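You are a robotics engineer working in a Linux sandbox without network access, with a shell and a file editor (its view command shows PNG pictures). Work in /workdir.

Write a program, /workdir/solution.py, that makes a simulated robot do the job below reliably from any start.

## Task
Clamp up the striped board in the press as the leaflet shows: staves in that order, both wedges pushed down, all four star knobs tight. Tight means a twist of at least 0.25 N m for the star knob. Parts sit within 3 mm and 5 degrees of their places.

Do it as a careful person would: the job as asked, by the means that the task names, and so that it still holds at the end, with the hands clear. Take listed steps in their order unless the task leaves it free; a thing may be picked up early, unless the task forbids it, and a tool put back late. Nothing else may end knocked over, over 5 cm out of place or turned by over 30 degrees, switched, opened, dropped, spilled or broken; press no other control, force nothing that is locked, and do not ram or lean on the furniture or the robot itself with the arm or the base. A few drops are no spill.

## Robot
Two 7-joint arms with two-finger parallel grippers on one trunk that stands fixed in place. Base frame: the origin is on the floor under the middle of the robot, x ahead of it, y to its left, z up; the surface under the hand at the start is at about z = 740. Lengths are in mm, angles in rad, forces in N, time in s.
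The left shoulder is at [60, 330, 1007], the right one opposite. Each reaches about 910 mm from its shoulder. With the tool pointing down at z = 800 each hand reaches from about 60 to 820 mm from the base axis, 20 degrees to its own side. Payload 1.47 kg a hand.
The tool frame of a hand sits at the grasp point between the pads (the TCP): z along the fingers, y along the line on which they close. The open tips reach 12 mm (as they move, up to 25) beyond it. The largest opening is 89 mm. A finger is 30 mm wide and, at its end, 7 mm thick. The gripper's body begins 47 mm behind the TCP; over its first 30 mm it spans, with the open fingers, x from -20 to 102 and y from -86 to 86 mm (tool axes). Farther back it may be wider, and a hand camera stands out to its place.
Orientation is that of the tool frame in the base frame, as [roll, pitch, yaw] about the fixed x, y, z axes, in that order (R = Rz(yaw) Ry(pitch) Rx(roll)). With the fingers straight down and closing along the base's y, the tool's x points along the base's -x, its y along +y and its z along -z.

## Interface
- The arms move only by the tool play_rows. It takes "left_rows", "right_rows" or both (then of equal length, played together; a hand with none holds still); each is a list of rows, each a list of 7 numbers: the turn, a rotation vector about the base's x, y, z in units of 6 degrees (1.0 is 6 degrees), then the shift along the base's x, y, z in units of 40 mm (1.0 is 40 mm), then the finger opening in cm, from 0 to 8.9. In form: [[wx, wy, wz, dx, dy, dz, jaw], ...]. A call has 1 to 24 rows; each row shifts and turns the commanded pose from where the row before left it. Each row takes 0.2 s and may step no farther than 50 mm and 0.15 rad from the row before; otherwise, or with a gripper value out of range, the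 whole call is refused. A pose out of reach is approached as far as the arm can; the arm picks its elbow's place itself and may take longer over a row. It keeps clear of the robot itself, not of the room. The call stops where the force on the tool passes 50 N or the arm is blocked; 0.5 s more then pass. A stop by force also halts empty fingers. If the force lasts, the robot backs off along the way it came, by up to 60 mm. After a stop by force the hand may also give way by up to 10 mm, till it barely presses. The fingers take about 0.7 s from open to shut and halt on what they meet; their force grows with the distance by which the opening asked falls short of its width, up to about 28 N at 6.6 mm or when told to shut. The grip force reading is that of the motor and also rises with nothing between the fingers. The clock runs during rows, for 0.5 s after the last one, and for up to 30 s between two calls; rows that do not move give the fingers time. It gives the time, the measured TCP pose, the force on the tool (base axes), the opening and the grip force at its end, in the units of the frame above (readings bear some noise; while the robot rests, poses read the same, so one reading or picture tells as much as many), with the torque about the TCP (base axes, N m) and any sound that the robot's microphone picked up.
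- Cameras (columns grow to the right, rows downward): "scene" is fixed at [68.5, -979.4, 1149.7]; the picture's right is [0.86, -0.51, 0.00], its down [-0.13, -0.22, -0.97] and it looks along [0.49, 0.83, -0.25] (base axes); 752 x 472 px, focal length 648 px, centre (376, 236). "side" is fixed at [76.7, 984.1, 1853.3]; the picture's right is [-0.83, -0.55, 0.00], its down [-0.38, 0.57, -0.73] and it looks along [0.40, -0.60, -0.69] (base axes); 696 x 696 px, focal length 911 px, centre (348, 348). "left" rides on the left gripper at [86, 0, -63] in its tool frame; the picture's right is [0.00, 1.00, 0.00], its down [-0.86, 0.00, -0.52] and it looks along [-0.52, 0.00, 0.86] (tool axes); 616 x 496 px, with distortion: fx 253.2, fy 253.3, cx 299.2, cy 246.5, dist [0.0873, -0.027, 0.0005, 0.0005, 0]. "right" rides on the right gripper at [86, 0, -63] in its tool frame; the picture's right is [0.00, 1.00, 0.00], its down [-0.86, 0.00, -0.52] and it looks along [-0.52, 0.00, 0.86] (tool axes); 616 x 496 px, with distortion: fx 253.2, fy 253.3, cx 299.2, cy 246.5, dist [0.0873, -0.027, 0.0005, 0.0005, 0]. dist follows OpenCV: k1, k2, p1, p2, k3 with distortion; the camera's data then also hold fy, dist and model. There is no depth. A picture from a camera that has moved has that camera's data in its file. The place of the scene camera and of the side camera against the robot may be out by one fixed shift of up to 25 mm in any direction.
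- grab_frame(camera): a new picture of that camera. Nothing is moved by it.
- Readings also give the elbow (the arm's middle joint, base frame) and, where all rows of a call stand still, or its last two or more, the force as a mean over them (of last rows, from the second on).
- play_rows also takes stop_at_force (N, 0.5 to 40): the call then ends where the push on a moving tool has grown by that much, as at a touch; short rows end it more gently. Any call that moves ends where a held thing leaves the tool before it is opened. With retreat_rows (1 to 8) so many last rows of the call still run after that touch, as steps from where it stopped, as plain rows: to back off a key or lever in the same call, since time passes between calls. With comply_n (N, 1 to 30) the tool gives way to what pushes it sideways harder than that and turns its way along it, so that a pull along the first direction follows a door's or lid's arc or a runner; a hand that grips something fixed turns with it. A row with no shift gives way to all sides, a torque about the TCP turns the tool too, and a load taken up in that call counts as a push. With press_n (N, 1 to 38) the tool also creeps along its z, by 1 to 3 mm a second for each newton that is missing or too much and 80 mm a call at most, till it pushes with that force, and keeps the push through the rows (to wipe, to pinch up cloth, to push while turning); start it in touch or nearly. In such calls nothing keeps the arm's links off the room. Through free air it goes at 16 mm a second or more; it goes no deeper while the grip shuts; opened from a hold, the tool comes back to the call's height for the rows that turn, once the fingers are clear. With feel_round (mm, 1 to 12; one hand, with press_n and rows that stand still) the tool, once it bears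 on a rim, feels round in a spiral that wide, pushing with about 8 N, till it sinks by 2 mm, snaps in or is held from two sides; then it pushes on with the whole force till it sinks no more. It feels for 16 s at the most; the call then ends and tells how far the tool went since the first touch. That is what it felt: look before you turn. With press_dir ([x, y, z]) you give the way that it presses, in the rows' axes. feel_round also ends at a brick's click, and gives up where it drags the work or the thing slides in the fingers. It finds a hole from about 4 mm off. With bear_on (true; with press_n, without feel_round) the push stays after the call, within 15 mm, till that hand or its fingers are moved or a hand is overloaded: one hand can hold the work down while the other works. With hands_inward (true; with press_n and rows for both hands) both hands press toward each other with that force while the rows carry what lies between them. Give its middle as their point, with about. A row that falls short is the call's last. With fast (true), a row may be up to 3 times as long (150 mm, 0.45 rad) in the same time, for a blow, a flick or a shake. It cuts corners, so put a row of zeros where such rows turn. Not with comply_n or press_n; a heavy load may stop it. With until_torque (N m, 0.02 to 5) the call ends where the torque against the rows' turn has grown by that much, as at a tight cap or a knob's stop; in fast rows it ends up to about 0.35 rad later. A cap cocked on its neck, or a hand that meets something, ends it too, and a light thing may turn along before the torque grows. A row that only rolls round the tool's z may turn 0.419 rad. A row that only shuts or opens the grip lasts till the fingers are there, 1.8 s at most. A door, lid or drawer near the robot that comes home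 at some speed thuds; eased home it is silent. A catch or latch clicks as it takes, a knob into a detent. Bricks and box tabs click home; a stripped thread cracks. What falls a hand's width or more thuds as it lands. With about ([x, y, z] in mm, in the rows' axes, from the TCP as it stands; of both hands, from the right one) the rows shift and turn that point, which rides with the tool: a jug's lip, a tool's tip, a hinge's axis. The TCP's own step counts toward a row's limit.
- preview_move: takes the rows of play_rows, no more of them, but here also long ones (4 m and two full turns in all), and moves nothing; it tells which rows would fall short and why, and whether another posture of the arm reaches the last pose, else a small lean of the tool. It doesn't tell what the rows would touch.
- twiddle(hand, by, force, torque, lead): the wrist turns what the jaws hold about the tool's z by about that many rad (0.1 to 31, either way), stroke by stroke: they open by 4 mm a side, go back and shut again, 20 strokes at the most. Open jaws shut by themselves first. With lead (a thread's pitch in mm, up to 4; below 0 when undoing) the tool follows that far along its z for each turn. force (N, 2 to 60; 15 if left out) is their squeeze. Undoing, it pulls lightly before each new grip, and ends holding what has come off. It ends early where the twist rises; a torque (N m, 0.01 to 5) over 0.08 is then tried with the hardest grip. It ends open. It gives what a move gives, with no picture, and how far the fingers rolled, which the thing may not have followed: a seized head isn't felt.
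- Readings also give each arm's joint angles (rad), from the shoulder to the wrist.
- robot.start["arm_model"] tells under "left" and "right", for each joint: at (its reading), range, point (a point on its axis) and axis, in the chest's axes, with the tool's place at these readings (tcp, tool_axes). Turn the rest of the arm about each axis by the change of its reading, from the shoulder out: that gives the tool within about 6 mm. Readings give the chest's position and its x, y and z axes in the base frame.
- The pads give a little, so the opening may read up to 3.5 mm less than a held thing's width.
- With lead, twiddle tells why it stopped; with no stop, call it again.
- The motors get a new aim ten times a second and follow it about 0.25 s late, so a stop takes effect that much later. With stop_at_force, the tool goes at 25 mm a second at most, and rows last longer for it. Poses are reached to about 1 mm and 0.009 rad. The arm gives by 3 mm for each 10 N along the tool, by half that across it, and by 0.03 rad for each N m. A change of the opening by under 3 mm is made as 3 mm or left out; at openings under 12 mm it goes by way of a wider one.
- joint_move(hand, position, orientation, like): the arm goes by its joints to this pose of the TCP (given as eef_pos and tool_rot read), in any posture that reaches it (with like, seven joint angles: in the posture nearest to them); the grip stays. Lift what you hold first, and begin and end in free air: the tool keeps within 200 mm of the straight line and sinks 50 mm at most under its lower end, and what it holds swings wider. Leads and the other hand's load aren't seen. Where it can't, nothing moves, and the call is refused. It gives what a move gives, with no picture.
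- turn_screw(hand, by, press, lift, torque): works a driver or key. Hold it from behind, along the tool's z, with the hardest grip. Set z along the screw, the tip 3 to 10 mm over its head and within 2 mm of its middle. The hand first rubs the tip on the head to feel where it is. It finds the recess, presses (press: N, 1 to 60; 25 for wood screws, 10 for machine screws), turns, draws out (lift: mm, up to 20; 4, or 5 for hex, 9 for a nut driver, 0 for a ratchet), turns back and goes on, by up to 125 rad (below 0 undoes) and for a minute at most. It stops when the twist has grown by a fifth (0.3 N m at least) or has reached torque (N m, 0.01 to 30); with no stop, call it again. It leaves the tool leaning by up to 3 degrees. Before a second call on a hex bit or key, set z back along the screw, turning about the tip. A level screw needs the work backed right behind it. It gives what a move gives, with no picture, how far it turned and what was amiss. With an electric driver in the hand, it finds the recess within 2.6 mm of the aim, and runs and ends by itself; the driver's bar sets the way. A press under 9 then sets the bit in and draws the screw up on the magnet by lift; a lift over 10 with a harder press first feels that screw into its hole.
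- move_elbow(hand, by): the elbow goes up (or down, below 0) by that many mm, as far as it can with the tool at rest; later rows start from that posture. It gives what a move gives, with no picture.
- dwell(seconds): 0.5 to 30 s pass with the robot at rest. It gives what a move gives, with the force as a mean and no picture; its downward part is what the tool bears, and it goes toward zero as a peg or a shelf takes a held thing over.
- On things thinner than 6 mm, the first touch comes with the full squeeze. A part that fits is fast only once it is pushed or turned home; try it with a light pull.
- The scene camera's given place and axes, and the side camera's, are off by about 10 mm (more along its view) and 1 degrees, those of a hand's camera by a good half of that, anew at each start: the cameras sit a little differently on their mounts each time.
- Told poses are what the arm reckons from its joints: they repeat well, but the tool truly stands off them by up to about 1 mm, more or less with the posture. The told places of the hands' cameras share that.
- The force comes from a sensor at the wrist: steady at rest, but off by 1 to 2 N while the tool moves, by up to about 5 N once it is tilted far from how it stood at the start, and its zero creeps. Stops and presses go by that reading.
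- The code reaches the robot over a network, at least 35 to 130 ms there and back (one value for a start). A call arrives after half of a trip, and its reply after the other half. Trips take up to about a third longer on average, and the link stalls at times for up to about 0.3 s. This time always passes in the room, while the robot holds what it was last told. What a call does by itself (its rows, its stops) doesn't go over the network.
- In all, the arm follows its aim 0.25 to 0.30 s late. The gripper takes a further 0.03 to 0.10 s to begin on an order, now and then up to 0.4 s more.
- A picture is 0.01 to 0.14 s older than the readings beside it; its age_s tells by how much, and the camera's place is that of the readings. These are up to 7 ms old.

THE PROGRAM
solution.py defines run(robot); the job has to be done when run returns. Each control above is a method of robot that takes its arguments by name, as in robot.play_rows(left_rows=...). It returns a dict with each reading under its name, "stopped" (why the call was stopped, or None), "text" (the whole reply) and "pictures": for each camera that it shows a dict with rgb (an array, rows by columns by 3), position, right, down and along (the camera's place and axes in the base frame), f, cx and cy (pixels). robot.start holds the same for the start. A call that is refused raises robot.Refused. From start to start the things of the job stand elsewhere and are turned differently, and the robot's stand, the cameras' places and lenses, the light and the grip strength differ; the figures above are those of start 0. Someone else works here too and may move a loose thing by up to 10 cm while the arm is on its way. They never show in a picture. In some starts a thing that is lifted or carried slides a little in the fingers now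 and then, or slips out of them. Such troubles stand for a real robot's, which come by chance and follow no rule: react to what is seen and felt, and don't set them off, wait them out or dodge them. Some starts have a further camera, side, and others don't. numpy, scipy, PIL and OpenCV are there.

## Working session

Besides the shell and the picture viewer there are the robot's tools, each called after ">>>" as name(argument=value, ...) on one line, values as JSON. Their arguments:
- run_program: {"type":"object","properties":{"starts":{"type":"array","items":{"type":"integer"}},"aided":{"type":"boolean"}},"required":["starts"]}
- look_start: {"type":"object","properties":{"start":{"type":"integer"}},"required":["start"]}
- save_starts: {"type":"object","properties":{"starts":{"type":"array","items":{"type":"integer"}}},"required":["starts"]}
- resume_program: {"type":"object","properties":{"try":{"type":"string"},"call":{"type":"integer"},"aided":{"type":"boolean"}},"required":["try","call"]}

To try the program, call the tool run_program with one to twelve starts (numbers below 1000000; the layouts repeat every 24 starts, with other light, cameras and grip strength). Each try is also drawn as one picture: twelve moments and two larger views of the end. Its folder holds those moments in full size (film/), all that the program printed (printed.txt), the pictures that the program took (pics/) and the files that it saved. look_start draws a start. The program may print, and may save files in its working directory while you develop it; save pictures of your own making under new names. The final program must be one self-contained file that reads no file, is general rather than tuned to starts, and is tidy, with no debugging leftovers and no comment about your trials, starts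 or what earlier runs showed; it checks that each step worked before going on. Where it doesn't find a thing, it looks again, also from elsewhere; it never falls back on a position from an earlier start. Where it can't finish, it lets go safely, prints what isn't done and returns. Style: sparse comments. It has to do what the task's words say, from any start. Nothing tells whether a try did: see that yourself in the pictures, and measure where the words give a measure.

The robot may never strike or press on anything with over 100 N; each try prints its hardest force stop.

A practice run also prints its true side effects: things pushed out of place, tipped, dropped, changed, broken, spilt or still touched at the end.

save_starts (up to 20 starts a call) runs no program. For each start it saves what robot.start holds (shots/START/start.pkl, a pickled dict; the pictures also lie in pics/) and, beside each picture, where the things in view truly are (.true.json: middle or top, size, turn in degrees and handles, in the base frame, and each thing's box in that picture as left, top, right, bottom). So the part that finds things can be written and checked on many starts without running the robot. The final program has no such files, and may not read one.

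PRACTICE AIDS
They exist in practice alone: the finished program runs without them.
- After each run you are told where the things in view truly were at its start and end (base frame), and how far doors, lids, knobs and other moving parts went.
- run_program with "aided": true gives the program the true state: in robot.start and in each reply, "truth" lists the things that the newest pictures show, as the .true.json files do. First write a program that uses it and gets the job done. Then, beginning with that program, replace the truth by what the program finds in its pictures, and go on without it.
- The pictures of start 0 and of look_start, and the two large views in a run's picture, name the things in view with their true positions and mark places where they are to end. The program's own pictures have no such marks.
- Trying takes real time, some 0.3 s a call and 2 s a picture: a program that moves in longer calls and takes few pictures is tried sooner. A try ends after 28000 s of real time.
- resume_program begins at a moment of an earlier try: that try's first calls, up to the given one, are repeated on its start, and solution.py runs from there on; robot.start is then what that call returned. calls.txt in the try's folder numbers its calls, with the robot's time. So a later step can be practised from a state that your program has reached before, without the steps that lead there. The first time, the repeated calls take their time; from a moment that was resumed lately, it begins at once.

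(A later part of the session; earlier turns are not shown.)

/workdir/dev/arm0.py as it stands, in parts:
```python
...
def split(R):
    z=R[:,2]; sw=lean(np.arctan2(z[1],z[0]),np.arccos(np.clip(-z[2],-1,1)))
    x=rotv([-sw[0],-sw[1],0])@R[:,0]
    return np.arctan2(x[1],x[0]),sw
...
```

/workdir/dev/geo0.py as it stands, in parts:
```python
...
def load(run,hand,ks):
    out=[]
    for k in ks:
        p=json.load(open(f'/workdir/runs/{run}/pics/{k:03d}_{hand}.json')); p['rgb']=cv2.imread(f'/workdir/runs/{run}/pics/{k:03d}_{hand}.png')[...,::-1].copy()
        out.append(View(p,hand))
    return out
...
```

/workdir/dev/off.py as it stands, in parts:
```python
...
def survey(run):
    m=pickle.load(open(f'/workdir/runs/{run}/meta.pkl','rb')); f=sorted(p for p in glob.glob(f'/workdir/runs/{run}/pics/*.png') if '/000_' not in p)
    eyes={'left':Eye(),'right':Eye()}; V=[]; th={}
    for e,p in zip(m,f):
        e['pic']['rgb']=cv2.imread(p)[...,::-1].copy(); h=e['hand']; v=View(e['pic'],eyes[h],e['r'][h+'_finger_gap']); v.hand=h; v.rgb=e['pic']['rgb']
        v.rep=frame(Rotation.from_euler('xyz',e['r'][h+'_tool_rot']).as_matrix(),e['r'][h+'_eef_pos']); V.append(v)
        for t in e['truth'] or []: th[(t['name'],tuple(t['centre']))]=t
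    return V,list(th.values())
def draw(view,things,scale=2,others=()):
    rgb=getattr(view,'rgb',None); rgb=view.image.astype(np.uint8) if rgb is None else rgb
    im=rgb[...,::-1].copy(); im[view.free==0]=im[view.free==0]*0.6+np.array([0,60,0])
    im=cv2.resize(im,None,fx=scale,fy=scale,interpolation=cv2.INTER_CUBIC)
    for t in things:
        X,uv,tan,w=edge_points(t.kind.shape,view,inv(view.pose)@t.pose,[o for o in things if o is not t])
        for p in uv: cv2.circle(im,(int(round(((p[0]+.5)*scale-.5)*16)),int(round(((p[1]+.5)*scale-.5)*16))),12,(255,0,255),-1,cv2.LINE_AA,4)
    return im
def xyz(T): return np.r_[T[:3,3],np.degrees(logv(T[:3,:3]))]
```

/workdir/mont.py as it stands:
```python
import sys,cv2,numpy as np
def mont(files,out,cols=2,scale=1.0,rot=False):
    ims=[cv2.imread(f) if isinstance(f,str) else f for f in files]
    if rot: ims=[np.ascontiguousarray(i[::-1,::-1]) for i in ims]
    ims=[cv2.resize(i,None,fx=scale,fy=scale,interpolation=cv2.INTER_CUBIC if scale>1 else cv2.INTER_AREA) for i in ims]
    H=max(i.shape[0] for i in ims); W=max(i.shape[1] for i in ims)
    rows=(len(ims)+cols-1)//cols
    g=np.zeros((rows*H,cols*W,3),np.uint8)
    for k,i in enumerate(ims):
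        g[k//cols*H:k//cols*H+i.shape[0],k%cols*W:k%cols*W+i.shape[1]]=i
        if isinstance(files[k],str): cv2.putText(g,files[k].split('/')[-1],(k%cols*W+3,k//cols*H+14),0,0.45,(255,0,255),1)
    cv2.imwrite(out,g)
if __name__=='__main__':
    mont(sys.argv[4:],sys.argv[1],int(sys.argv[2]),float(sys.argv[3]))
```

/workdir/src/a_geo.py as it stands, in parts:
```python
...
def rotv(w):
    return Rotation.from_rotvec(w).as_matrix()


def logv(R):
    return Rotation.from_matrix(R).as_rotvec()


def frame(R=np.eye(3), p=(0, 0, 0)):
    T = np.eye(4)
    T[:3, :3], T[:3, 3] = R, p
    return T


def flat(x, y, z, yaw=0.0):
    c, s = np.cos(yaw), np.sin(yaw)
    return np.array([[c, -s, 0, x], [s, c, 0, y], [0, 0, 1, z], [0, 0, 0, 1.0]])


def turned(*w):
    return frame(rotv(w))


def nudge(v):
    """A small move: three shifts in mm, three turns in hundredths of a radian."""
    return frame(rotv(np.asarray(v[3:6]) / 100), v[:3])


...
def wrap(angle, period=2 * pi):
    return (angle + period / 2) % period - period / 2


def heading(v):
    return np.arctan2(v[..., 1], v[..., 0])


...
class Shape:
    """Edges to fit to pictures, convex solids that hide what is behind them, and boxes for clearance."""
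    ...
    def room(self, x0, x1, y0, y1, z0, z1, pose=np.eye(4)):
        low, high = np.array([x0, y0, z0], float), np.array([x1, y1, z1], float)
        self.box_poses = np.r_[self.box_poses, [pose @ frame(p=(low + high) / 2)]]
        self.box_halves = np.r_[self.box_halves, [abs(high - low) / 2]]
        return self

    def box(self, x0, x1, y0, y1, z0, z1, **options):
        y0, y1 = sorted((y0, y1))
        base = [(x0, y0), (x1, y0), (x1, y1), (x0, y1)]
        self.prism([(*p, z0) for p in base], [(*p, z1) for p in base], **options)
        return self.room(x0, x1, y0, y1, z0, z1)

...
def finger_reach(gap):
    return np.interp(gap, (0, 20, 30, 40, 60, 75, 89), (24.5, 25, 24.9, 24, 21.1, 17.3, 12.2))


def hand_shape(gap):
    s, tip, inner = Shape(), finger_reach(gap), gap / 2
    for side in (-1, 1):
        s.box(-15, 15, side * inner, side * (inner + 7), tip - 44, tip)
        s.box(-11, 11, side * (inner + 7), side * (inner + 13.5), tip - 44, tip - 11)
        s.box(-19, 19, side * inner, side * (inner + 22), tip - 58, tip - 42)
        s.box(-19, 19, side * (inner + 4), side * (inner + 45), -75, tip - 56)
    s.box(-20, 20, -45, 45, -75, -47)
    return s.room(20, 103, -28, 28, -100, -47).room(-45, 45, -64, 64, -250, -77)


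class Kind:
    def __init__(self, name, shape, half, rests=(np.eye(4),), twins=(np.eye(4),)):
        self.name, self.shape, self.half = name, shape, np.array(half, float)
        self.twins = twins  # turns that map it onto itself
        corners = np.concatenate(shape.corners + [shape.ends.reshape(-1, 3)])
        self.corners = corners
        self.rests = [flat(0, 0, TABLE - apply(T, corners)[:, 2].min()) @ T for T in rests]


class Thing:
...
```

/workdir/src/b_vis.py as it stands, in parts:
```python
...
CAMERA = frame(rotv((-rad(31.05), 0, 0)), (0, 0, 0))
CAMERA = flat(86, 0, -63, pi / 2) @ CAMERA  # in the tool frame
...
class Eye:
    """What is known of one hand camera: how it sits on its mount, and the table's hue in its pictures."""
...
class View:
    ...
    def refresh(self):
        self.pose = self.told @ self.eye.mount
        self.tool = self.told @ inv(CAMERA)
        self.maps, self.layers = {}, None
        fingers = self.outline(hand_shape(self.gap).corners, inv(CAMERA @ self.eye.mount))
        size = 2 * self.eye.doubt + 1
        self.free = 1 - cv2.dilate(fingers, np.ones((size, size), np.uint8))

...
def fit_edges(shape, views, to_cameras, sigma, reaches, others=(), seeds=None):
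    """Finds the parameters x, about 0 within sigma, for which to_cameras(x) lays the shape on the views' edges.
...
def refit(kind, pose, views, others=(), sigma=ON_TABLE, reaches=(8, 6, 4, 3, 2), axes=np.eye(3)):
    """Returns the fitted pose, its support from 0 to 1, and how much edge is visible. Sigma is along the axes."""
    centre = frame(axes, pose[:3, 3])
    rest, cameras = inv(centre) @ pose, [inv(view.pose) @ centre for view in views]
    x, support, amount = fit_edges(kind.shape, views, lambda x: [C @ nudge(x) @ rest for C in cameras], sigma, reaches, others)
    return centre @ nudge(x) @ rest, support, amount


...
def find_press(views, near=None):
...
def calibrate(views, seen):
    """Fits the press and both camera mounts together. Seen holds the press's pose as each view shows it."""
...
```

View /workdir/tmp/m.png

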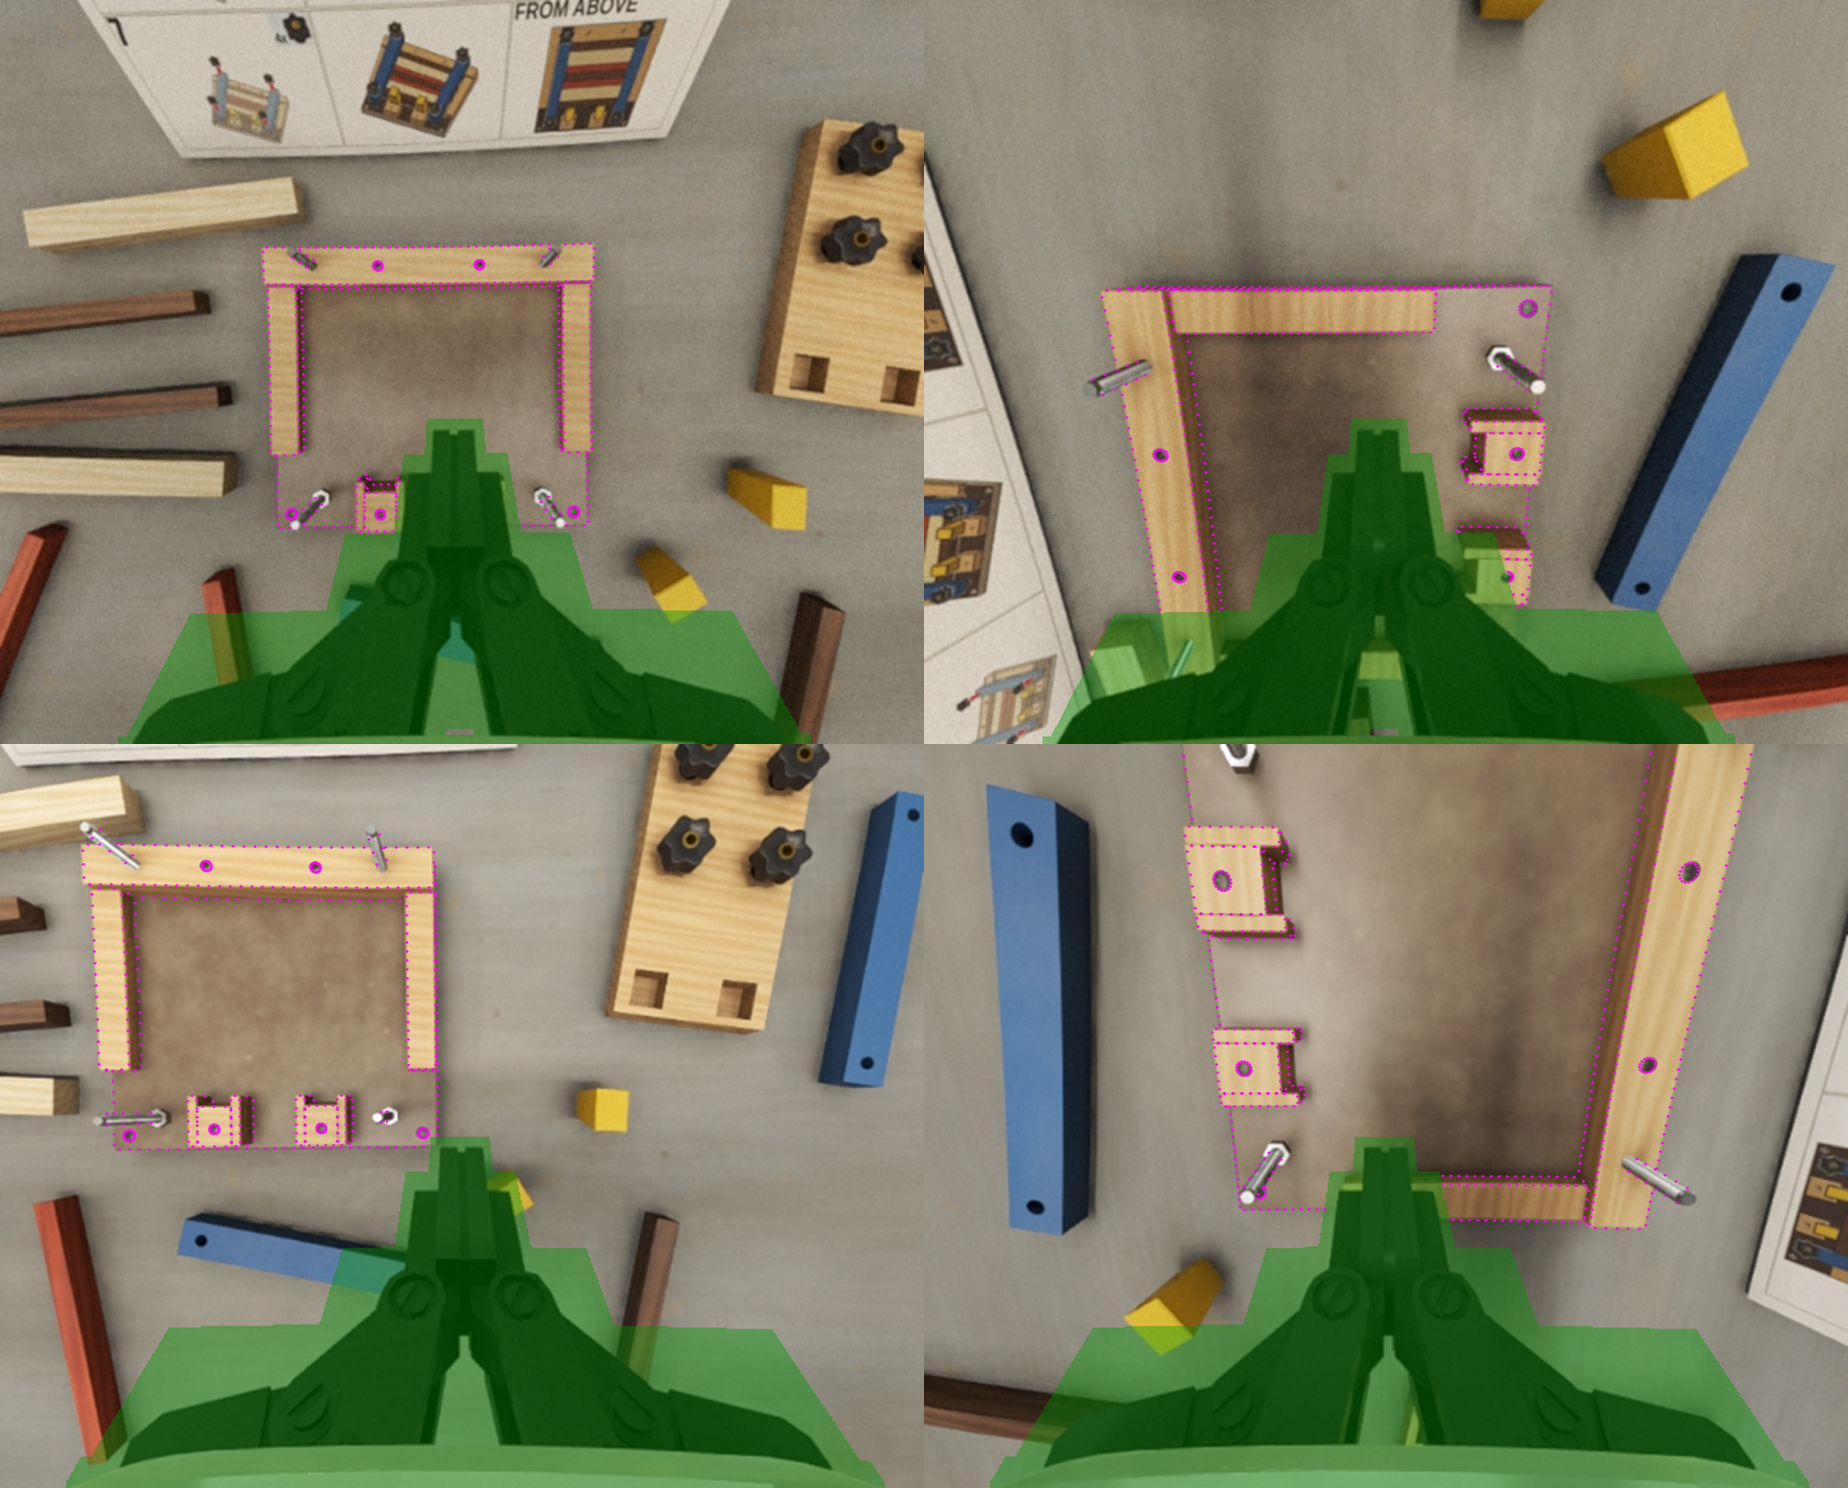

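```bash
cd /workdir/src; python - <<'EOF'
s=open('a_geo.py').read()
old=s[s.index('def hand_shape'):s.index('class Kind')]
new='''def hand_shape(gap):
    """In the tool frame. Only the pads have edges to fit; the corners outline what the hand hides from its camera."""
    s, tip, inner = Shape(), finger_reach(gap), gap / 2
    for side in (-1, 1):
        s.box(-15, 15, side * inner, side * (inner + 7), tip - 42, tip, weights=(0, 1, 1))
        s.box(-11, 11, side * (inner + 7), side * (inner + 13.5), tip - 44, tip - 11, weights=(0, 0, 0))
        link = [(0, 42), (16, 42), (34, 64), (52, 68), (52, 85), (4, 85)]
        s.corners.append(np.array([(x, side * (inner + y), tip - z) for x in (-17, 17) for y, z in link]))
        s.room(-19, 19, side * inner, side * (inner + 24), tip - 58, tip - 42)
        s.room(-19, 19, side * inner, side * (64 + gap / 4), -77, tip - 58)
    s.box(-20, 20, -45, 45, -75, -47, weights=(0, 0, 0))
    return s.room(20, 103, -28, 28, -100, -47).room(-45, 45, -64, 64, -250, -77)


'''
open('a_geo.py','w').write(s.replace(old,new))
EOF
cat > c_arm.py <<'EOF'
from b_vis import *
# ---------------------------------------------------------------- arms

DOWN = np.diag([1.0, -1, -1, 1])


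class Trouble(Exception):
    """A step did not go as it should."""


def tool_pose(x, y, z, yaw=0.0, tilt=0.0):
    """Fingers down, camera towards yaw; a tilt points the fingers that way too and raises the camera."""
    return flat(x, y, z, yaw) @ turned(0, -tilt, 0) @ DOWN


def yaw_and_swing(T):
    """Splits tool poses into a yaw and a turn about a level axis that leans the tool."""
    z = T[..., :3, 2]
    lean = np.arccos(np.clip(-z[..., 2], -1, 1)) / np.maximum(np.hypot(z[..., 0], z[..., 1]), 1e-9)
    yaw = np.arctan2(T[..., 1, 0] + T[..., 0, 1], T[..., 0, 0] - T[..., 1, 1])
    return yaw, np.stack([z[..., 1] * lean, -z[..., 0] * lean], -1)


class Arm:
    STRETCH, TWIST = 640, rad(138)  # limits: wrist from the shoulder, yaw from the arm's bearing

    def __init__(self, robot, side, readings):
        self.robot, self.side, self.readings, self.eye = robot, side, readings, Eye()
        self.sign = 1 if side == "left" else -1
        self.shoulder = np.array(robot.start["chest position"]) + robot.start["arm_model"][side]["point"][0]
        self.opening = 89.0
        self.sync()

    def read(self, name):
        return np.array(self.readings[f"{self.side}_{name}"], float)

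    @property
    def pose(self):
        return frame(Rotation.from_euler("xyz", self.read("tool_rot")).as_matrix(), self.read("eef_pos"))

    @property
    def gap(self):
        return float(self.read("finger_gap"))

    def bearing(self, T):
        return heading(T[..., :3, 3] - self.shoulder)

    def twist(self, T):
        return wrap(yaw_and_swing(T)[0] - self.bearing(T))

    def stretch(self, T):
        offset, z = T[..., :3, 3] - self.shoulder, T[..., :3, 2]
        along = (offset * z).sum(-1)
        return np.hypot(along - 246.8, norm(offset - along[..., None] * z, axis=-1) - 76)

    def reaches(self, T):
        near = norm((T[..., :3, 3] - 246.8 * T[..., :3, 2] - self.shoulder)[..., :2], axis=-1) < 235
        return (self.stretch(T) < self.STRETCH) & (abs(self.twist(T)) < self.TWIST) & ~near & (T[..., 2, 2] < -0.45)

    def within_reach(self, T):
        """The pose, drawn in towards the shoulder as far as it has to be."""
        T = T.copy()
        while self.stretch(T) > self.STRETCH + 2 and norm(T[:2, 3] - self.shoulder[:2]) > 300:
            T[:2, 3] -= 0.004 * (T[:2, 3] - self.shoulder[:2])
        return T

    def coordinates(self, T, twist=0.0):
        """Position, yaw and swing; the yaw is unwound to suit the wrist joint."""
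        yaw, swing = yaw_and_swing(T)
        middle = self.bearing(T) + twist
        return np.r_[T[:3, 3], middle + wrap(yaw - middle), swing]

    @staticmethod
    def pose_at(q):
        return frame(rotv((q[4], q[5], 0)), q[:3]) @ flat(0, 0, 0, q[3]) @ DOWN

    def sync(self):
        self.aim = self.coordinates(self.pose, self.sign * self.read("joint angles")[6])

    def steps(self, start, poses, stride=40, turn=0.13):
        """Coordinates from start on through the poses."""
        path = [start]
        for T in poses:
            a, b = path[-1], self.coordinates(T)
            n = int(np.ceil(max(norm((b - a)[:3]) / stride, norm((b - a)[3:]) / turn, 1e-3)))
            path += [a + (b - a) * k / n for k in range(1, n + 1)]
        return path

    def go(self, *poses, opening=None, stride=40, turn=0.13, pause=0, **options):
        """Moves through the poses. Returns why it was stopped, or None."""
        self.opening = self.opening if opening is None else float(np.clip(opening, 0, 89))
        path = self.steps(self.aim, poses, stride, turn)
        path += [path[-1]] * pause
        turns = [self.pose_at(q)[:3, :3] for q in path]
        rows = [[*logv(R1 @ R0.T) / rad(6), *(q1 - q0)[:3] / 40, self.opening / 10]
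                for q0, q1, R0, R1 in zip(path, path[1:], turns, turns[1:])]
        for i in range(0, len(rows), 24):
            self.readings.update(self.robot.play_rows(**{f"{self.side}_rows": rows[i:i + 24]}, **options))
            if self.readings["stopped"]:
                break
        self.aim = path[-1]
        if self.readings["stopped"] or "press_n" in options or norm(self.aim[:3] - self.pose[:3, 3]) > 15:
            self.sync()
        return self.readings["stopped"]

    def grip(self, opening):
        self.go(opening=opening, pause=1)

    def look(self):
        self.go(pause=1)
        return View(self.robot.grab_frame(camera=self.side)["pictures"][self.side], self.eye, self.gap)
EOF
cat > ../solution.py <<'EOF'
import sys, pickle; sys.path.insert(0,'/workdir/src')
from c_arm import *
def run(robot):
    S=dict(robot.start); L=Arm(robot,'left',S); R=Arm(robot,'right',S); out=[]; V=[]
    def snap(a,*q):
        st=a.go(tool_pose(*q[:3],rad(q[3]),rad(q[4]))); p0=a.pose; a.go(pause=1)
        r=robot.grab_frame(camera=a.side); p=r['pictures'][a.side]; V.append(View(p,a.eye,a.gap))
        out.append(dict(hand=a.side,p0=p0,aim=a.aim,stop=st,pic={k:v for k,v in p.items() if k!='rgb'},truth=r.get('truth'),r={k:v for k,v in S.items() if k not in('pictures','text','truth')}))
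    snap(R,400,-350,990,0,30); snap(L,400,420,990,0,30); snap(L,720,440,990,0,30); snap(L,600,130,990,0,30)
    P=find_press(V[1:]); x,y=P[:2,3]-(90,0)
    snap(L,x-20,y,900,-90,15); snap(L,x-20,y+20,900,70,15)
    L.go(tool_pose(350,520,990))
    snap(R,720,-330,990,0,30); snap(R,480,0,990,0,30); snap(R,x-50,y-30,900,-70,10); snap(R,x-40,y-30,900,90,15)
    pickle.dump(out,open('meta.pkl','wb'))
EOF
```

```text
(no output)
```

>>> run_program(starts=[30,31,33,34,35,37,38,42], aided=true)

```text
start 30: the program ran to its end; ended at 58 s after 33 calls; force stops 0; side effects: none; picture: runs/008_start30/film.png
truly, at the start (base frame, mm): walnut stave middle [720.0, 389.0, 751.0], turned -75.0 degrees; ash stave middle [809.0, 313.0, 751.0], turned -95.0 degrees; padauk stave middle [534.0, 381.0, 751.0], turned -100.0 degrees; walnut stave middle [658.0, 350.0, 751.0], turned -90.0 degrees; padauk stave middle [374.0, 154.0, 751.0], turned -150.0 degrees; ash stave middle [612.0, 367.0, 751.0], turned -91.0 degrees; walnut stave middle [446.0, -200.0, 751.0], turned 158.0 degrees; yellow wedge middle [841.0, -238.0, 765.0], turned 56.0 degrees; blue clamping bar middle [690.0, -168.0, 751.0], turned -105.0 degrees; yellow wedge middle [404.0, -331.0, 765.0], turned 16.0 degrees; blue clamping bar middle [357.0, 44.0, 751.0], turned -87.0 degrees; star knob middle [739.0, -328.0, 771.0], turned -83.0 degrees; star knob middle [747.0, -397.0, 771.0], turned -83.0 degrees; star knob middle [809.0, -319.0, 771.0], turned -83.0 degrees; star knob middle [817.0, -389.0, 771.0], turned -83.0 degrees; cell cover middle [440.0, -860.0, 751.0], turned -90.0 degrees
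truly, at the end (base frame, mm): walnut stave middle [720.0, 389.0, 751.0], turned -75.0 degrees; ash stave middle [809.0, 313.0, 751.0], turned -95.0 degrees; padauk stave middle [534.0, 381.0, 751.0], turned -100.0 degrees; walnut stave middle [658.0, 350.0, 751.0], turned -90.0 degrees; padauk stave middle [374.0, 154.0, 751.0], turned -150.0 degrees; ash stave middle [612.0, 367.0, 751.0], turned -91.0 degrees; walnut stave middle [446.0, -200.0, 751.0], turned 158.0 degrees; yellow wedge middle [841.0, -238.0, 765.0], turned 56.0 degrees; blue clamping bar middle [690.0, -168.0, 751.0], turned -105.0 degrees; yellow wedge middle [404.0, -331.0, 765.0], turned 16.0 degrees; blue clamping bar middle [357.0, 44.0, 751.0], turned -87.0 degrees; star knob middle [739.0, -328.0, 771.0], turned -83.0 degrees; star knob middle [747.0, -397.0, 771.0], turned -83.0 degrees; star knob middle [809.0, -319.0, 771.0], turned -83.0 degrees; star knob middle [817.0, -389.0, 771.0], turned -83.0 degrees; press leaflet middle [960.0, 9.0, 873.0], turned -91.0 degrees

start 31: the program ran to its end; ended at 55 s after 33 calls; force stops 0; side effects: none; picture: runs/008_start31/film.png
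truly, at the start (base frame, mm): walnut stave middle [759.0, 337.0, 751.0], turned -89.0 degrees; ash stave middle [857.0, 372.0, 751.0], turned -76.0 degrees; padauk stave middle [558.0, 336.0, 751.0], turned -88.0 degrees; walnut stave middle [716.0, 334.0, 751.0], turned -90.0 degrees; padauk stave middle [412.0, 280.0, 751.0], turned -68.0 degrees; ash stave middle [608.0, 338.0, 751.0], turned -92.0 degrees; walnut stave middle [373.0, 42.0, 751.0], turned -107.0 degrees; yellow wedge middle [520.0, -255.0, 765.0], turned -5.0 degrees; blue clamping bar middle [691.0, -143.0, 751.0], turned -84.0 degrees; yellow wedge middle [547.0, -432.0, 765.0], turned 71.0 degrees; blue clamping bar middle [425.0, -231.0, 751.0], turned 165.0 degrees; star knob middle [685.0, -222.0, 771.0], turned -87.0 degrees; star knob middle [689.0, -292.0, 771.0], turned -87.0 degrees; star knob middle [755.0, -218.0, 771.0], turned -87.0 degrees; star knob middle [759.0, -288.0, 771.0], turned -87.0 degrees; cell cover middle [440.0, -860.0, 751.0], turned -90.0 degrees
truly, at the end (base frame, mm): walnut stave middle [759.0, 337.0, 751.0], turned -89.0 degrees; ash stave middle [857.0, 372.0, 751.0], turned -76.0 degrees; padauk stave middle [558.0, 336.0, 751.0], turned -88.0 degrees; walnut stave middle [716.0, 334.0, 751.0], turned -90.0 degrees; padauk stave middle [412.0, 280.0, 751.0], turned -68.0 degrees; ash stave middle [608.0, 338.0, 751.0], turned -92.0 degrees; walnut stave middle [373.0, 42.0, 751.0], turned -107.0 degrees; yellow wedge middle [520.0, -255.0, 765.0], turned -5.0 degrees; blue clamping bar middle [691.0, -143.0, 751.0], turned -84.0 degrees; yellow wedge middle [547.0, -432.0, 765.0], turned 71.0 degrees; blue clamping bar middle [425.0, -231.0,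 751.0], turned 165.0 degrees; star knob middle [685.0, -222.0, 771.0], turned -87.0 degrees; star knob middle [689.0, -292.0, 771.0], turned -87.0 degrees; star knob middle [755.0, -218.0, 771.0], turned -87.0 degrees; star knob middle [759.0, -288.0, 771.0], turned -87.0 degrees; knob holder middle [675.0, -258.0, 755.0], turned -87.0 degrees

start 33: the program ran to its end; ended at 51 s after 33 calls; force stops 0; side effects: none; picture: runs/008_start33/film.png
truly, at the start (base frame, mm): walnut stave middle [769.0, 321.0, 751.0], turned -108.0 degrees; ash stave middle [913.0, 337.0, 751.0], turned -48.0 degrees; padauk stave middle [390.0, 222.0, 751.0], turned 77.0 degrees; walnut stave middle [608.0, 341.0, 751.0], turned 97.0 degrees; padauk stave middle [505.0, 350.0, 751.0], turned -90.0 degrees; ash stave middle [463.0, 156.0, 751.0], turned -91.0 degrees; walnut stave middle [408.0, -229.0, 751.0], turned 152.0 degrees; yellow wedge middle [438.0, -88.0, 765.0], turned -83.0 degrees; blue clamping bar middle [635.0, -134.0, 751.0], turned -92.0 degrees; yellow wedge middle [679.0, -213.0, 765.0], turned 108.0 degrees; blue clamping bar middle [603.0, -490.0, 751.0], turned 53.0 degrees; star knob middle [690.0, -290.0, 771.0], turned -90.0 degrees; star knob middle [690.0, -360.0, 771.0], turned -90.0 degrees; star knob middle [760.0, -290.0, 771.0], turned -90.0 degrees; star knob middle [760.0, -360.0, 771.0], turned -90.0 degrees; cell cover middle [440.0, -860.0, 751.0], turned -90.0 degrees
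truly, at the end (base frame, mm): walnut stave middle [769.0, 321.0, 751.0], turned -108.0 degrees; ash stave middle [913.0, 337.0, 751.0], turned -48.0 degrees; padauk stave middle [390.0, 222.0, 751.0], turned 77.0 degrees; walnut stave middle [608.0, 341.0, 751.0], turned 97.0 degrees; padauk stave middle [505.0, 350.0, 751.0], turned -90.0 degrees; ash stave middle [463.0, 156.0, 751.0], turned -91.0 degrees; walnut stave middle [408.0, -229.0, 751.0], turned 152.0 degrees; yellow wedge middle [438.0, -88.0, 765.0], turned -83.0 degrees; blue clamping bar middle [635.0, -134.0, 751.0], turned -92.0 degrees; yellow wedge middle [679.0, -213.0, 765.0], turned 108.0 degrees; blue clamping bar middle [603.0, -490.0, 751.0], turned 53.0 degrees; star knob middle [690.0, -290.0, 771.0], turned -90.0 degrees; star knob middle [690.0, -360.0, 771.0], turned -90.0 degrees; star knob middle [760.0, -290.0, 771.0], turned -90.0 degrees; star knob middle [760.0, -360.0, 771.0], turned -90.0 degrees; press leaflet middle [921.0, -31.0, 873.0], turned -85.0 degrees

start 34: the program ran to its end; ended at 54 s after 33 calls; force stops 0; side effects: none; picture: runs/008_start34/film.png
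truly, at the start (base frame, mm): walnut stave middle [710.0, 305.0, 751.0], turned -92.0 degrees; ash stave middle [754.0, 279.0, 751.0], turned -90.0 degrees; padauk stave middle [563.0, 423.0, 751.0], turned -122.0 degrees; walnut stave middle [900.0, 337.0, 751.0], turned 94.0 degrees; padauk stave middle [380.0, 139.0, 751.0], turned 91.0 degrees; ash stave middle [569.0, 189.0, 751.0], turned 21.0 degrees; walnut stave middle [379.0, -337.0, 751.0], turned -23.0 degrees; yellow wedge middle [892.0, -388.0, 765.0], turned -76.0 degrees; blue clamping bar middle [584.0, -174.0, 751.0], turned -102.0 degrees; yellow wedge middle [461.0, -96.0, 765.0], turned -62.0 degrees; blue clamping bar middle [676.0, -253.0, 751.0], turned -86.0 degrees; star knob middle [691.0, -326.0, 771.0], turned -90.0 degrees; star knob middle [690.0, -396.0, 771.0], turned -90.0 degrees; star knob middle [761.0, -327.0, 771.0], turned -90.0 degrees; star knob middle [760.0, -397.0, 771.0], turned -90.0 degrees; knob holder middle [678.0, -361.0, 755.0], turned -90.0 degrees
truly, at the end (base frame, mm): walnut stave middle [710.0, 305.0, 751.0], turned -92.0 degrees; ash stave middle [754.0, 279.0, 751.0], turned -90.0 degrees; padauk stave middle [563.0, 423.0, 751.0], turned -122.0 degrees; walnut stave middle [900.0, 337.0, 751.0], turned 94.0 degrees; padauk stave middle [380.0, 139.0, 751.0], turned 91.0 degrees; ash stave middle [569.0, 189.0, 751.0], turned 21.0 degrees; walnut stave middle [379.0, -337.0, 751.0], turned -23.0 degrees; yellow wedge middle [892.0, -388.0, 765.0], turned -76.0 degrees; blue clamping bar middle [584.0, -174.0, 751.0], turned -102.0 degrees; yellow wedge middle [461.0, -96.0, 765.0], turned -62.0 degrees; blue clamping bar middle [676.0, -253.0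, 751.0], turned -86.0 degrees; star knob middle [691.0, -326.0, 771.0], turned -90.0 degrees; star knob middle [690.0, -396.0, 771.0], turned -90.0 degrees; star knob middle [761.0, -327.0, 771.0], turned -90.0 degrees; star knob middle [760.0, -397.0, 771.0], turned -90.0 degrees; press leaflet middle [920.0, -109.0, 873.0], turned -93.0 degrees

start 35: the program ran to its end; ended at 53 s after 33 calls; force stops 0; side effects: none; picture: runs/008_start35/film.png
truly, at the start (base frame, mm): walnut stave middle [724.0, 383.0, 751.0], turned 95.0 degrees; ash stave middle [908.0, 421.0, 751.0], turned 12.0 degrees; padauk stave middle [403.0, 416.0, 751.0], turned -71.0 degrees; walnut stave middle [654.0, 406.0, 751.0], turned -88.0 degrees; padauk stave middle [491.0, 503.0, 751.0], turned 93.0 degrees; ash stave middle [582.0, 435.0, 751.0], turned -101.0 degrees; walnut stave middle [364.0, -240.0, 751.0], turned -63.0 degrees; yellow wedge middle [701.0, -406.0, 765.0], turned 33.0 degrees; blue clamping bar middle [389.0, 42.0, 751.0], turned -125.0 degrees; yellow wedge middle [462.0, -265.0, 765.0], turned 145.0 degrees; blue clamping bar middle [572.0, -98.0, 751.0], turned -81.0 degrees; star knob middle [700.0, -245.0, 771.0], turned -91.0 degrees; star knob middle [699.0, -315.0, 771.0], turned -91.0 degrees; star knob middle [770.0, -245.0, 771.0], turned -91.0 degrees; star knob middle [769.0, -315.0, 771.0], turned -91.0 degrees; cell cover middle [440.0, -810.0, 751.0], turned -90.0 degrees
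truly, at the end (base frame, mm): walnut stave middle [724.0, 383.0, 751.0], turned 95.0 degrees; ash stave middle [908.0, 421.0, 751.0], turned 12.0 degrees; padauk stave middle [403.0, 416.0, 751.0], turned -71.0 degrees; walnut stave middle [654.0, 406.0, 751.0], turned -88.0 degrees; padauk stave middle [491.0, 503.0, 751.0], turned 93.0 degrees; ash stave middle [582.0, 435.0, 751.0], turned -101.0 degrees; walnut stave middle [364.0, -240.0, 751.0], turned -63.0 degrees; yellow wedge middle [701.0, -406.0, 765.0], turned 33.0 degrees; blue clamping bar middle [389.0, 42.0, 751.0], turned -125.0 degrees; yellow wedge middle [462.0, -265.0, 765.0], turned 145.0 degrees; blue clamping bar middle [572.0, -98.0, 751.0], turned -81.0 degrees; star knob middle [700.0, -245.0, 771.0], turned -91.0 degrees; star knob middle [699.0, -315.0, 771.0], turned -91.0 degrees; star knob middle [770.0, -245.0, 771.0], turned -91.0 degrees; star knob middle [769.0, -315.0, 771.0], turned -91.0 degrees; press leaflet middle [959.0, 80.0, 873.0], turned -90.0 degrees

start 37: the program ran to its end; ended at 51 s after 33 calls; force stops 0; side effects: none; picture: runs/008_start37/film.png
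truly, at the start (base frame, mm): walnut stave middle [704.0, 338.0, 751.0], turned -85.0 degrees; ash stave middle [821.0, 435.0, 751.0], turned -94.0 degrees; padauk stave middle [524.0, 433.0, 751.0], turned -93.0 degrees; walnut stave middle [658.0, 350.0, 751.0], turned -90.0 degrees; padauk stave middle [428.0, 280.0, 751.0], turned 72.0 degrees; ash stave middle [593.0, 388.0, 751.0], turned -102.0 degrees; walnut stave middle [351.0, -165.0, 751.0], turned 142.0 degrees; yellow wedge middle [581.0, -129.0, 765.0], turned -110.0 degrees; blue clamping bar middle [850.0, -305.0, 751.0], turned -2.0 degrees; yellow wedge middle [635.0, -395.0, 765.0], turned -98.0 degrees; blue clamping bar middle [692.0, -190.0, 751.0], turned -85.0 degrees; star knob middle [663.0, -264.0, 771.0], turned -88.0 degrees; star knob middle [665.0, -334.0, 771.0], turned -88.0 degrees; star knob middle [733.0, -262.0, 771.0], turned -88.0 degrees; star knob middle [735.0, -332.0, 771.0], turned -88.0 degrees; cell cover middle [440.0, -860.0, 751.0], turned -90.0 degrees
truly, at the end (base frame, mm): walnut stave middle [704.0, 338.0, 751.0], turned -85.0 degrees; ash stave middle [821.0, 435.0, 751.0], turned -94.0 degrees; padauk stave middle [524.0, 433.0, 751.0], turned -93.0 degrees; walnut stave middle [658.0, 350.0, 751.0], turned -90.0 degrees; padauk stave middle [428.0, 280.0, 751.0], turned 72.0 degrees; ash stave middle [593.0, 388.0, 751.0], turned -102.0 degrees; walnut stave middle [351.0, -165.0, 751.0], turned 142.0 degrees; yellow wedge middle [581.0, -129.0, 765.0], turned -110.0 degrees; blue clamping bar middle [850.0, -305.0, 751.0], turned -2.0 degrees; yellow wedge middle [635.0, -395.0, 765.0], turned -98.0 degrees; blue clamping bar middle [692.0, -190.0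, 751.0], turned -85.0 degrees; star knob middle [663.0, -264.0, 771.0], turned -88.0 degrees; star knob middle [665.0, -334.0, 771.0], turned -88.0 degrees; star knob middle [733.0, -262.0, 771.0], turned -88.0 degrees; star knob middle [735.0, -332.0, 771.0], turned -88.0 degrees; knob holder middle [652.0, -300.0, 755.0], turned -88.0 degrees

start 38: the program ran to its end; ended at 53 s after 33 calls; force stops 0; side effects: none; picture: runs/008_start38/film.png
truly, at the start (base frame, mm): walnut stave middle [756.0, 400.0, 751.0], turned -90.0 degrees; ash stave middle [878.0, 486.0, 751.0], turned 42.0 degrees; padauk stave middle [731.0, 263.0, 751.0], turned 1.0 degrees; walnut stave middle [660.0, 532.0, 751.0], turned 83.0 degrees; padauk stave middle [560.0, 403.0, 751.0], turned -109.0 degrees; ash stave middle [447.0, 381.0, 751.0], turned -70.0 degrees; walnut stave middle [428.0, -67.0, 751.0], turned -17.0 degrees; yellow wedge middle [896.0, -258.0, 765.0], turned 115.0 degrees; blue clamping bar middle [497.0, 133.0, 751.0], turned 155.0 degrees; yellow wedge middle [715.0, -106.0, 765.0], turned 15.0 degrees; blue clamping bar middle [732.0, -416.0, 751.0], turned -68.0 degrees; star knob middle [646.0, -217.0, 771.0], turned -75.0 degrees; star knob middle [664.0, -285.0, 771.0], turned -75.0 degrees; star knob middle [713.0, -199.0, 771.0], turned -75.0 degrees; star knob middle [732.0, -266.0, 771.0], turned -75.0 degrees; cell cover middle [490.0, -810.0, 751.0], turned -90.0 degrees
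truly, at the end (base frame, mm): walnut stave middle [756.0, 400.0, 751.0], turned -90.0 degrees; ash stave middle [878.0, 486.0, 751.0], turned 42.0 degrees; padauk stave middle [731.0, 263.0, 751.0], turned 1.0 degrees; walnut stave middle [660.0, 532.0, 751.0], turned 83.0 degrees; padauk stave middle [560.0, 403.0, 751.0], turned -109.0 degrees; ash stave middle [447.0, 381.0, 751.0], turned -70.0 degrees; walnut stave middle [428.0, -67.0, 751.0], turned -17.0 degrees; yellow wedge middle [896.0, -258.0, 765.0], turned 115.0 degrees; blue clamping bar middle [497.0, 133.0, 751.0], turned 155.0 degrees; yellow wedge middle [715.0, -106.0, 765.0], turned 15.0 degrees; blue clamping bar middle [732.0, -416.0, 751.0], turned -68.0 degrees; star knob middle [646.0, -217.0, 771.0], turned -75.0 degrees; star knob middle [664.0, -285.0, 771.0], turned -75.0 degrees; star knob middle [713.0, -199.0, 771.0], turned -75.0 degrees; star knob middle [732.0, -266.0, 771.0], turned -75.0 degrees; press leaflet middle [970.0, 61.0, 873.0], turned -86.0 degrees

start 42: the program ran to its end; ended at 52 s after 33 calls; force stops 0; side effects: none; picture: runs/008_start42/film.png
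truly, at the start (base frame, mm): walnut stave middle [703.0, 387.0, 751.0], turned -95.0 degrees; ash stave middle [761.0, 430.0, 751.0], turned -87.0 degrees; padauk stave middle [493.0, 445.0, 751.0], turned -100.0 degrees; walnut stave middle [637.0, 384.0, 751.0], turned -84.0 degrees; padauk stave middle [382.0, 184.0, 751.0], turned 82.0 degrees; ash stave middle [569.0, 436.0, 751.0], turned -95.0 degrees; walnut stave middle [537.0, -406.0, 751.0], turned -6.0 degrees; yellow wedge middle [851.0, -280.0, 765.0], turned 65.0 degrees; blue clamping bar middle [407.0, -11.0, 751.0], turned 64.0 degrees; yellow wedge middle [879.0, -205.0, 765.0], turned 3.0 degrees; blue clamping bar middle [720.0, -105.0, 751.0], turned -75.0 degrees; star knob middle [658.0, -224.0, 771.0], turned -95.0 degrees; star knob middle [652.0, -294.0, 771.0], turned -95.0 degrees; star knob middle [728.0, -231.0, 771.0], turned -95.0 degrees; star knob middle [722.0, -300.0, 771.0], turned -95.0 degrees; cell cover middle [440.0, -810.0, 751.0], turned -90.0 degrees
truly, at the end (base frame, mm): walnut stave middle [703.0, 387.0, 751.0], turned -95.0 degrees; ash stave middle [761.0, 430.0, 751.0], turned -87.0 degrees; padauk stave middle [493.0, 445.0, 751.0], turned -100.0 degrees; walnut stave middle [637.0, 384.0, 751.0], turned -84.0 degrees; padauk stave middle [382.0, 184.0, 751.0], turned 82.0 degrees; ash stave middle [569.0, 436.0, 751.0], turned -95.0 degrees; walnut stave middle [537.0, -406.0, 751.0], turned -6.0 degrees; yellow wedge middle [851.0, -280.0, 765.0], turned 65.0 degrees; blue clamping bar middle [407.0, -11.0, 751.0], turned 64.0 degrees; yellow wedge middle [879.0, -205.0, 765.0], turned 3.0 degrees; blue clamping bar middle [720.0, -105.0, 751.0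], turned -75.0 degrees; star knob middle [658.0, -224.0, 771.0], turned -95.0 degrees; star knob middle [652.0, -294.0, 771.0], turned -95.0 degrees; star knob middle [728.0, -231.0, 771.0], turned -95.0 degrees; star knob middle [722.0, -300.0, 771.0], turned -95.0 degrees; press leaflet middle [906.0, 178.0, 873.0], turned -87.0 degrees
```

```bash
cd /workdir/dev; cat > t_cal.py <<'EOF'
from off import *
for run in sorted(glob.glob('/workdir/runs/008_*'))[:3]:
    run=run.split('/')[-1]; V,th=survey(run); m=pickle.load(open(f'/workdir/runs/{run}/meta.pkl','rb'))
    for v,e in zip(V,m): print(v.hand[0],'told-rep',xyz(inv(v.rep)@v.tool)[:3],'rep-p0',(v.rep-e['p0'])[:3,3],'aim-rep',e['aim'][:3]-v.rep[:3,3],e['stop'],v.gap) if run[-2:]!='33' else 0
ims=[]
for run in sorted(glob.glob('/workdir/runs/008_*')):
  run=run.split('/')[-1]
  for mode in (0,1):
    V,th=survey(run); t0=time.time()
    if mode:
        for v in V: v.told=v.rep@CAMERA; v.refresh()
    P=find_press([V[i] for i in (1,2,3)])
    use=[V[i] for i in (3,4,5,7,8,9)]; seen=[find_press([v],P) for v in use]
    P,s=calibrate(use,seen); 
    for v in V: v.refresh()
    print(run,mode,xyz(P)[[0,1,5]],round(s,3),'spread',np.array([xyz(refit(PRESS,P,[v],sigma=(3,3,3,0,0,1),reaches=(3,2,2))[0])[:3]-P[:3,3] for v in use]).std(0),end=' ')
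    for vs in (V[1:6],V[6:]):
        for v in vs: v.free[:]=1
        H=hand_shape(88.8)
        x,s,a=fit_edges(H,vs,lambda x:[inv(CAMERA@v.eye.mount)@nudge(x) for v in vs],(2,2,2,0,0,2),(4,3,2,2)); print(x[[0,1,2,5]],round(s,2),end=' ')
    print()
  v=V[8]; ims.append(draw(v,[Thing(Kind('h',H,(0,0,0)),v.tool)],2)[580:,160:1100])
mont(ims[:4],'/workdir/tmp/m.png',2)
EOF
python t_cal.py
```

```text
r told-rep [0.58 0.35 0.32] rep-p0 [-0.1 -0.1 -0.4] aim-rep [-0.2 -1.3  0.3] None 88.9
l told-rep [ 0.4  -0.23 -0.43] rep-p0 [ 0.5 -0.2 -0.2] aim-rep [ 1.4 -1.  -0.1] None 88.9
l told-rep [-0.07 -0.56 -0.73] rep-p0 [ 0.4 -0.8 -1.4] aim-rep [1.1 0.  0.2] None 88.9
l told-rep [ 0.2  -0.59 -0.65] rep-p0 [ 0.5 -0.5  0.1] aim-rep [ 0.6 -0.9 -0.1] None 88.9
l told-rep [-0.49  0.27 -0.67] rep-p0 [-0.3  0.1  0.1] aim-rep [ 0.92 -1.32 -0.2 ] None 88.9
l told-rep [ 0.42 -0.14 -0.32] rep-p0 [-0.4 -0.6  0. ] aim-rep [ 1.22 -0.52 -0.8 ] None 88.9
r told-rep [ 0.33  0.45 -0.05] rep-p0 [ 0.4  1.3 -1.7] aim-rep [-0.5 -1.2  1. ] None 88.9
r told-rep [0.48 0.35 0.49] rep-p0 [-0.5  0.5  0.5] aim-rep [-0.2 -0.7  0.4] None 88.9
r told-rep [ 0.54 -0.21  0.31] rep-p0 [ 0.  -0.5 -0.2] aim-rep [-0.38 -0.52  0.6 ] None 88.9
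r told-rep [-0.34  0.28 -0.07] rep-p0 [-0.1  0.4 -0.6] aim-rep [-1.68 -1.12  0.7 ] None 88.9
r told-rep [-0.42 -0.14 -0.27] rep-p0 [ 0.1 -0.1  0.1] aim-rep [0.7 0.1 0.2] None 88.8
l told-rep [ 0.36  0.71 -0.27] rep-p0 [ 0.1 -0.1  0.2] aim-rep [ 0.7 -0.1 -1.1] None 88.8
l told-rep [ 0.45  0.43 -0.8 ] rep-p0 [-0.4 -0.6 -1.5] aim-rep [0.1 0.1 0.2] None 88.8
l told-rep [ 0.17  0.23 -0.53] rep-p0 [ 0.  -0.2  0. ] aim-rep [ 0.1 -0.6 -0.5] None 88.8
l told-rep [ 0.59 -0.32 -0.35] rep-p0 [-0.2  0.5  0. ] aim-rep [-0.33 -0.02 -0.5 ] None 88.8
l told-rep [-0.07  0.29 -0.69] rep-p0 [-0.1 -0.4  0.2] aim-rep [ 0.07  0.08 -0.5 ] None 88.8
r told-rep [-0.38 -0.31  0.01] rep-p0 [-0.4  0.   0.4] aim-rep [0.8 0.  0.4] None 88.8
r told-rep [-0.77 -0.44 -0.1 ] rep-p0 [ 0.  -0.1 -0.2] aim-rep [ 0.5  0.5 -0.1] None 88.8
r told-rep [-0.74  0.48  0.22] rep-p0 [-0.3 -0.2 -0.3] aim-rep [ 0.57 -0.22  0.2 ] None 88.8
r told-rep [ 0.5  -0.29  0.05] rep-p0 [ 0.1 -0.2  0. ] aim-rep [-0.53  0.08 -0.2 ] None 88.8
008_start30 0 [730.69  51.2    0.53] 0.827 spread [0.48 0.24 0.66] [ 1.45  0.61 -2.19 -1.75] 0.59 [ 1.12 -0.14 -2.18 -0.97] 0.57 
008_start30 1 [730.14  49.76   0.04] 0.845 spread [0.41 0.3  0.55] [ 0.96  0.09 -2.39 -0.4 ] 0.57 [ 1.4  -0.   -1.92 -0.03] 0.56 
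008_start31 0 [729.65  47.38  -1.12] 0.842 spread [0.22 0.5  0.21] [ 0.59  0.15 -0.69  4.61] 0.54 [ 0.51  0.8  -2.44  4.14] 0.49 
008_start31 1 [729.7   48.57  -0.5 ] 0.898 spread [0.22 0.32 0.27] [ 0.43  0.61 -1.99  3.33] 0.57 [ 0.91 -0.22 -1.49 -1.46] 0.52 
008_start33 0 [729.62  47.96  -0.58] 0.903 spread [0.34 0.03 0.22] [ 0.8   0.7  -0.89  3.85] 0.55 [ 0.7  -0.6  -1.7  -1.25] 0.55 
008_start33 1 [730.37  48.32  -0.53] 0.912 spread [0.23 0.27 0.25] [ 0.69 -0.41 -1.72 -1.67] 0.47 [ 1.45  0.22 -2.48  1.16] 0.61 
008_start34 0 [730.72   0.49   0.28] 0.857 spread [0.67 0.14 0.71] [ 0.61 -0.04 -1.71 -0.98] 0.24 [ 1.69 -0.09 -2.56 -0.57] 0.61 
008_start34 1 [729.92   0.25   0.29] 0.897 spread [0.32 0.26 0.4 ] [ 0.85 -0.11 -2.08 -3.22] 0.51 [ 1.46  0.12 -2.46 -0.57] 0.61 
008_start35 0 [730.66  99.75  -0.45] 0.873 spread [0.4  0.19 0.51] [ 0.7  -0.   -1.39  0.4 ] 0.44 [ 1.17 -0.41 -2.88  2.33] 0.6 
008_start35 1 [730.64 100.6   -0.16] 0.902 spread [0.17 0.11 0.27] [ 1.03  0.45 -1.54  2.79] 0.47 [ 1.26  0.09 -2.52  0.7 ] 0.63 
008_start37 0 [730.31  49.21  -0.41] 0.9 spread [0.22 0.08 0.35] [ 0.84 -0.53 -2.18  0.97] 0.58 [ 1.39  0.21 -2.03  2.91] 0.59 
008_start37 1 [730.55  50.36   0.06] 0.913 spread [0.2  0.1  0.34] [ 1.11 -0.02 -3.23 -0.31] 0.55 [ 1.24 -0.11 -2.68 -0.28] 0.65 
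008_start38 0 [780.97 101.34   0.32] 0.806 spread [0.32 0.8  0.39] [ 1.09  0.29 -0.67  1.95] 0.55 [ 0.34 -0.66 -1.75 -1.83] 0.48 
008_start38 1 [780.63 101.83   0.6 ] 0.842 spread [0.25 0.12 0.45] [ 1.12  0.86 -1.2   1.63] 0.53 [ 0.48  0.52 -1.61  1.28] 0.5 
008_start42 0 [729.85  98.41  -0.66] 0.886 spread [0.37 0.12 0.55] [ 1.33  0.35 -1.47  1.28] 0.61 [ 1.27  0.36 -0.45  0.63] 0.47 
008_start42 1 [730.37  99.93  -0.  ] 0.903 spread [0.15 0.12 0.3 ] [ 0.78  0.14 -1.67  2.4 ] 0.51 [ 1.36 -0.08 -1.05 -0.33] 0.46 
```

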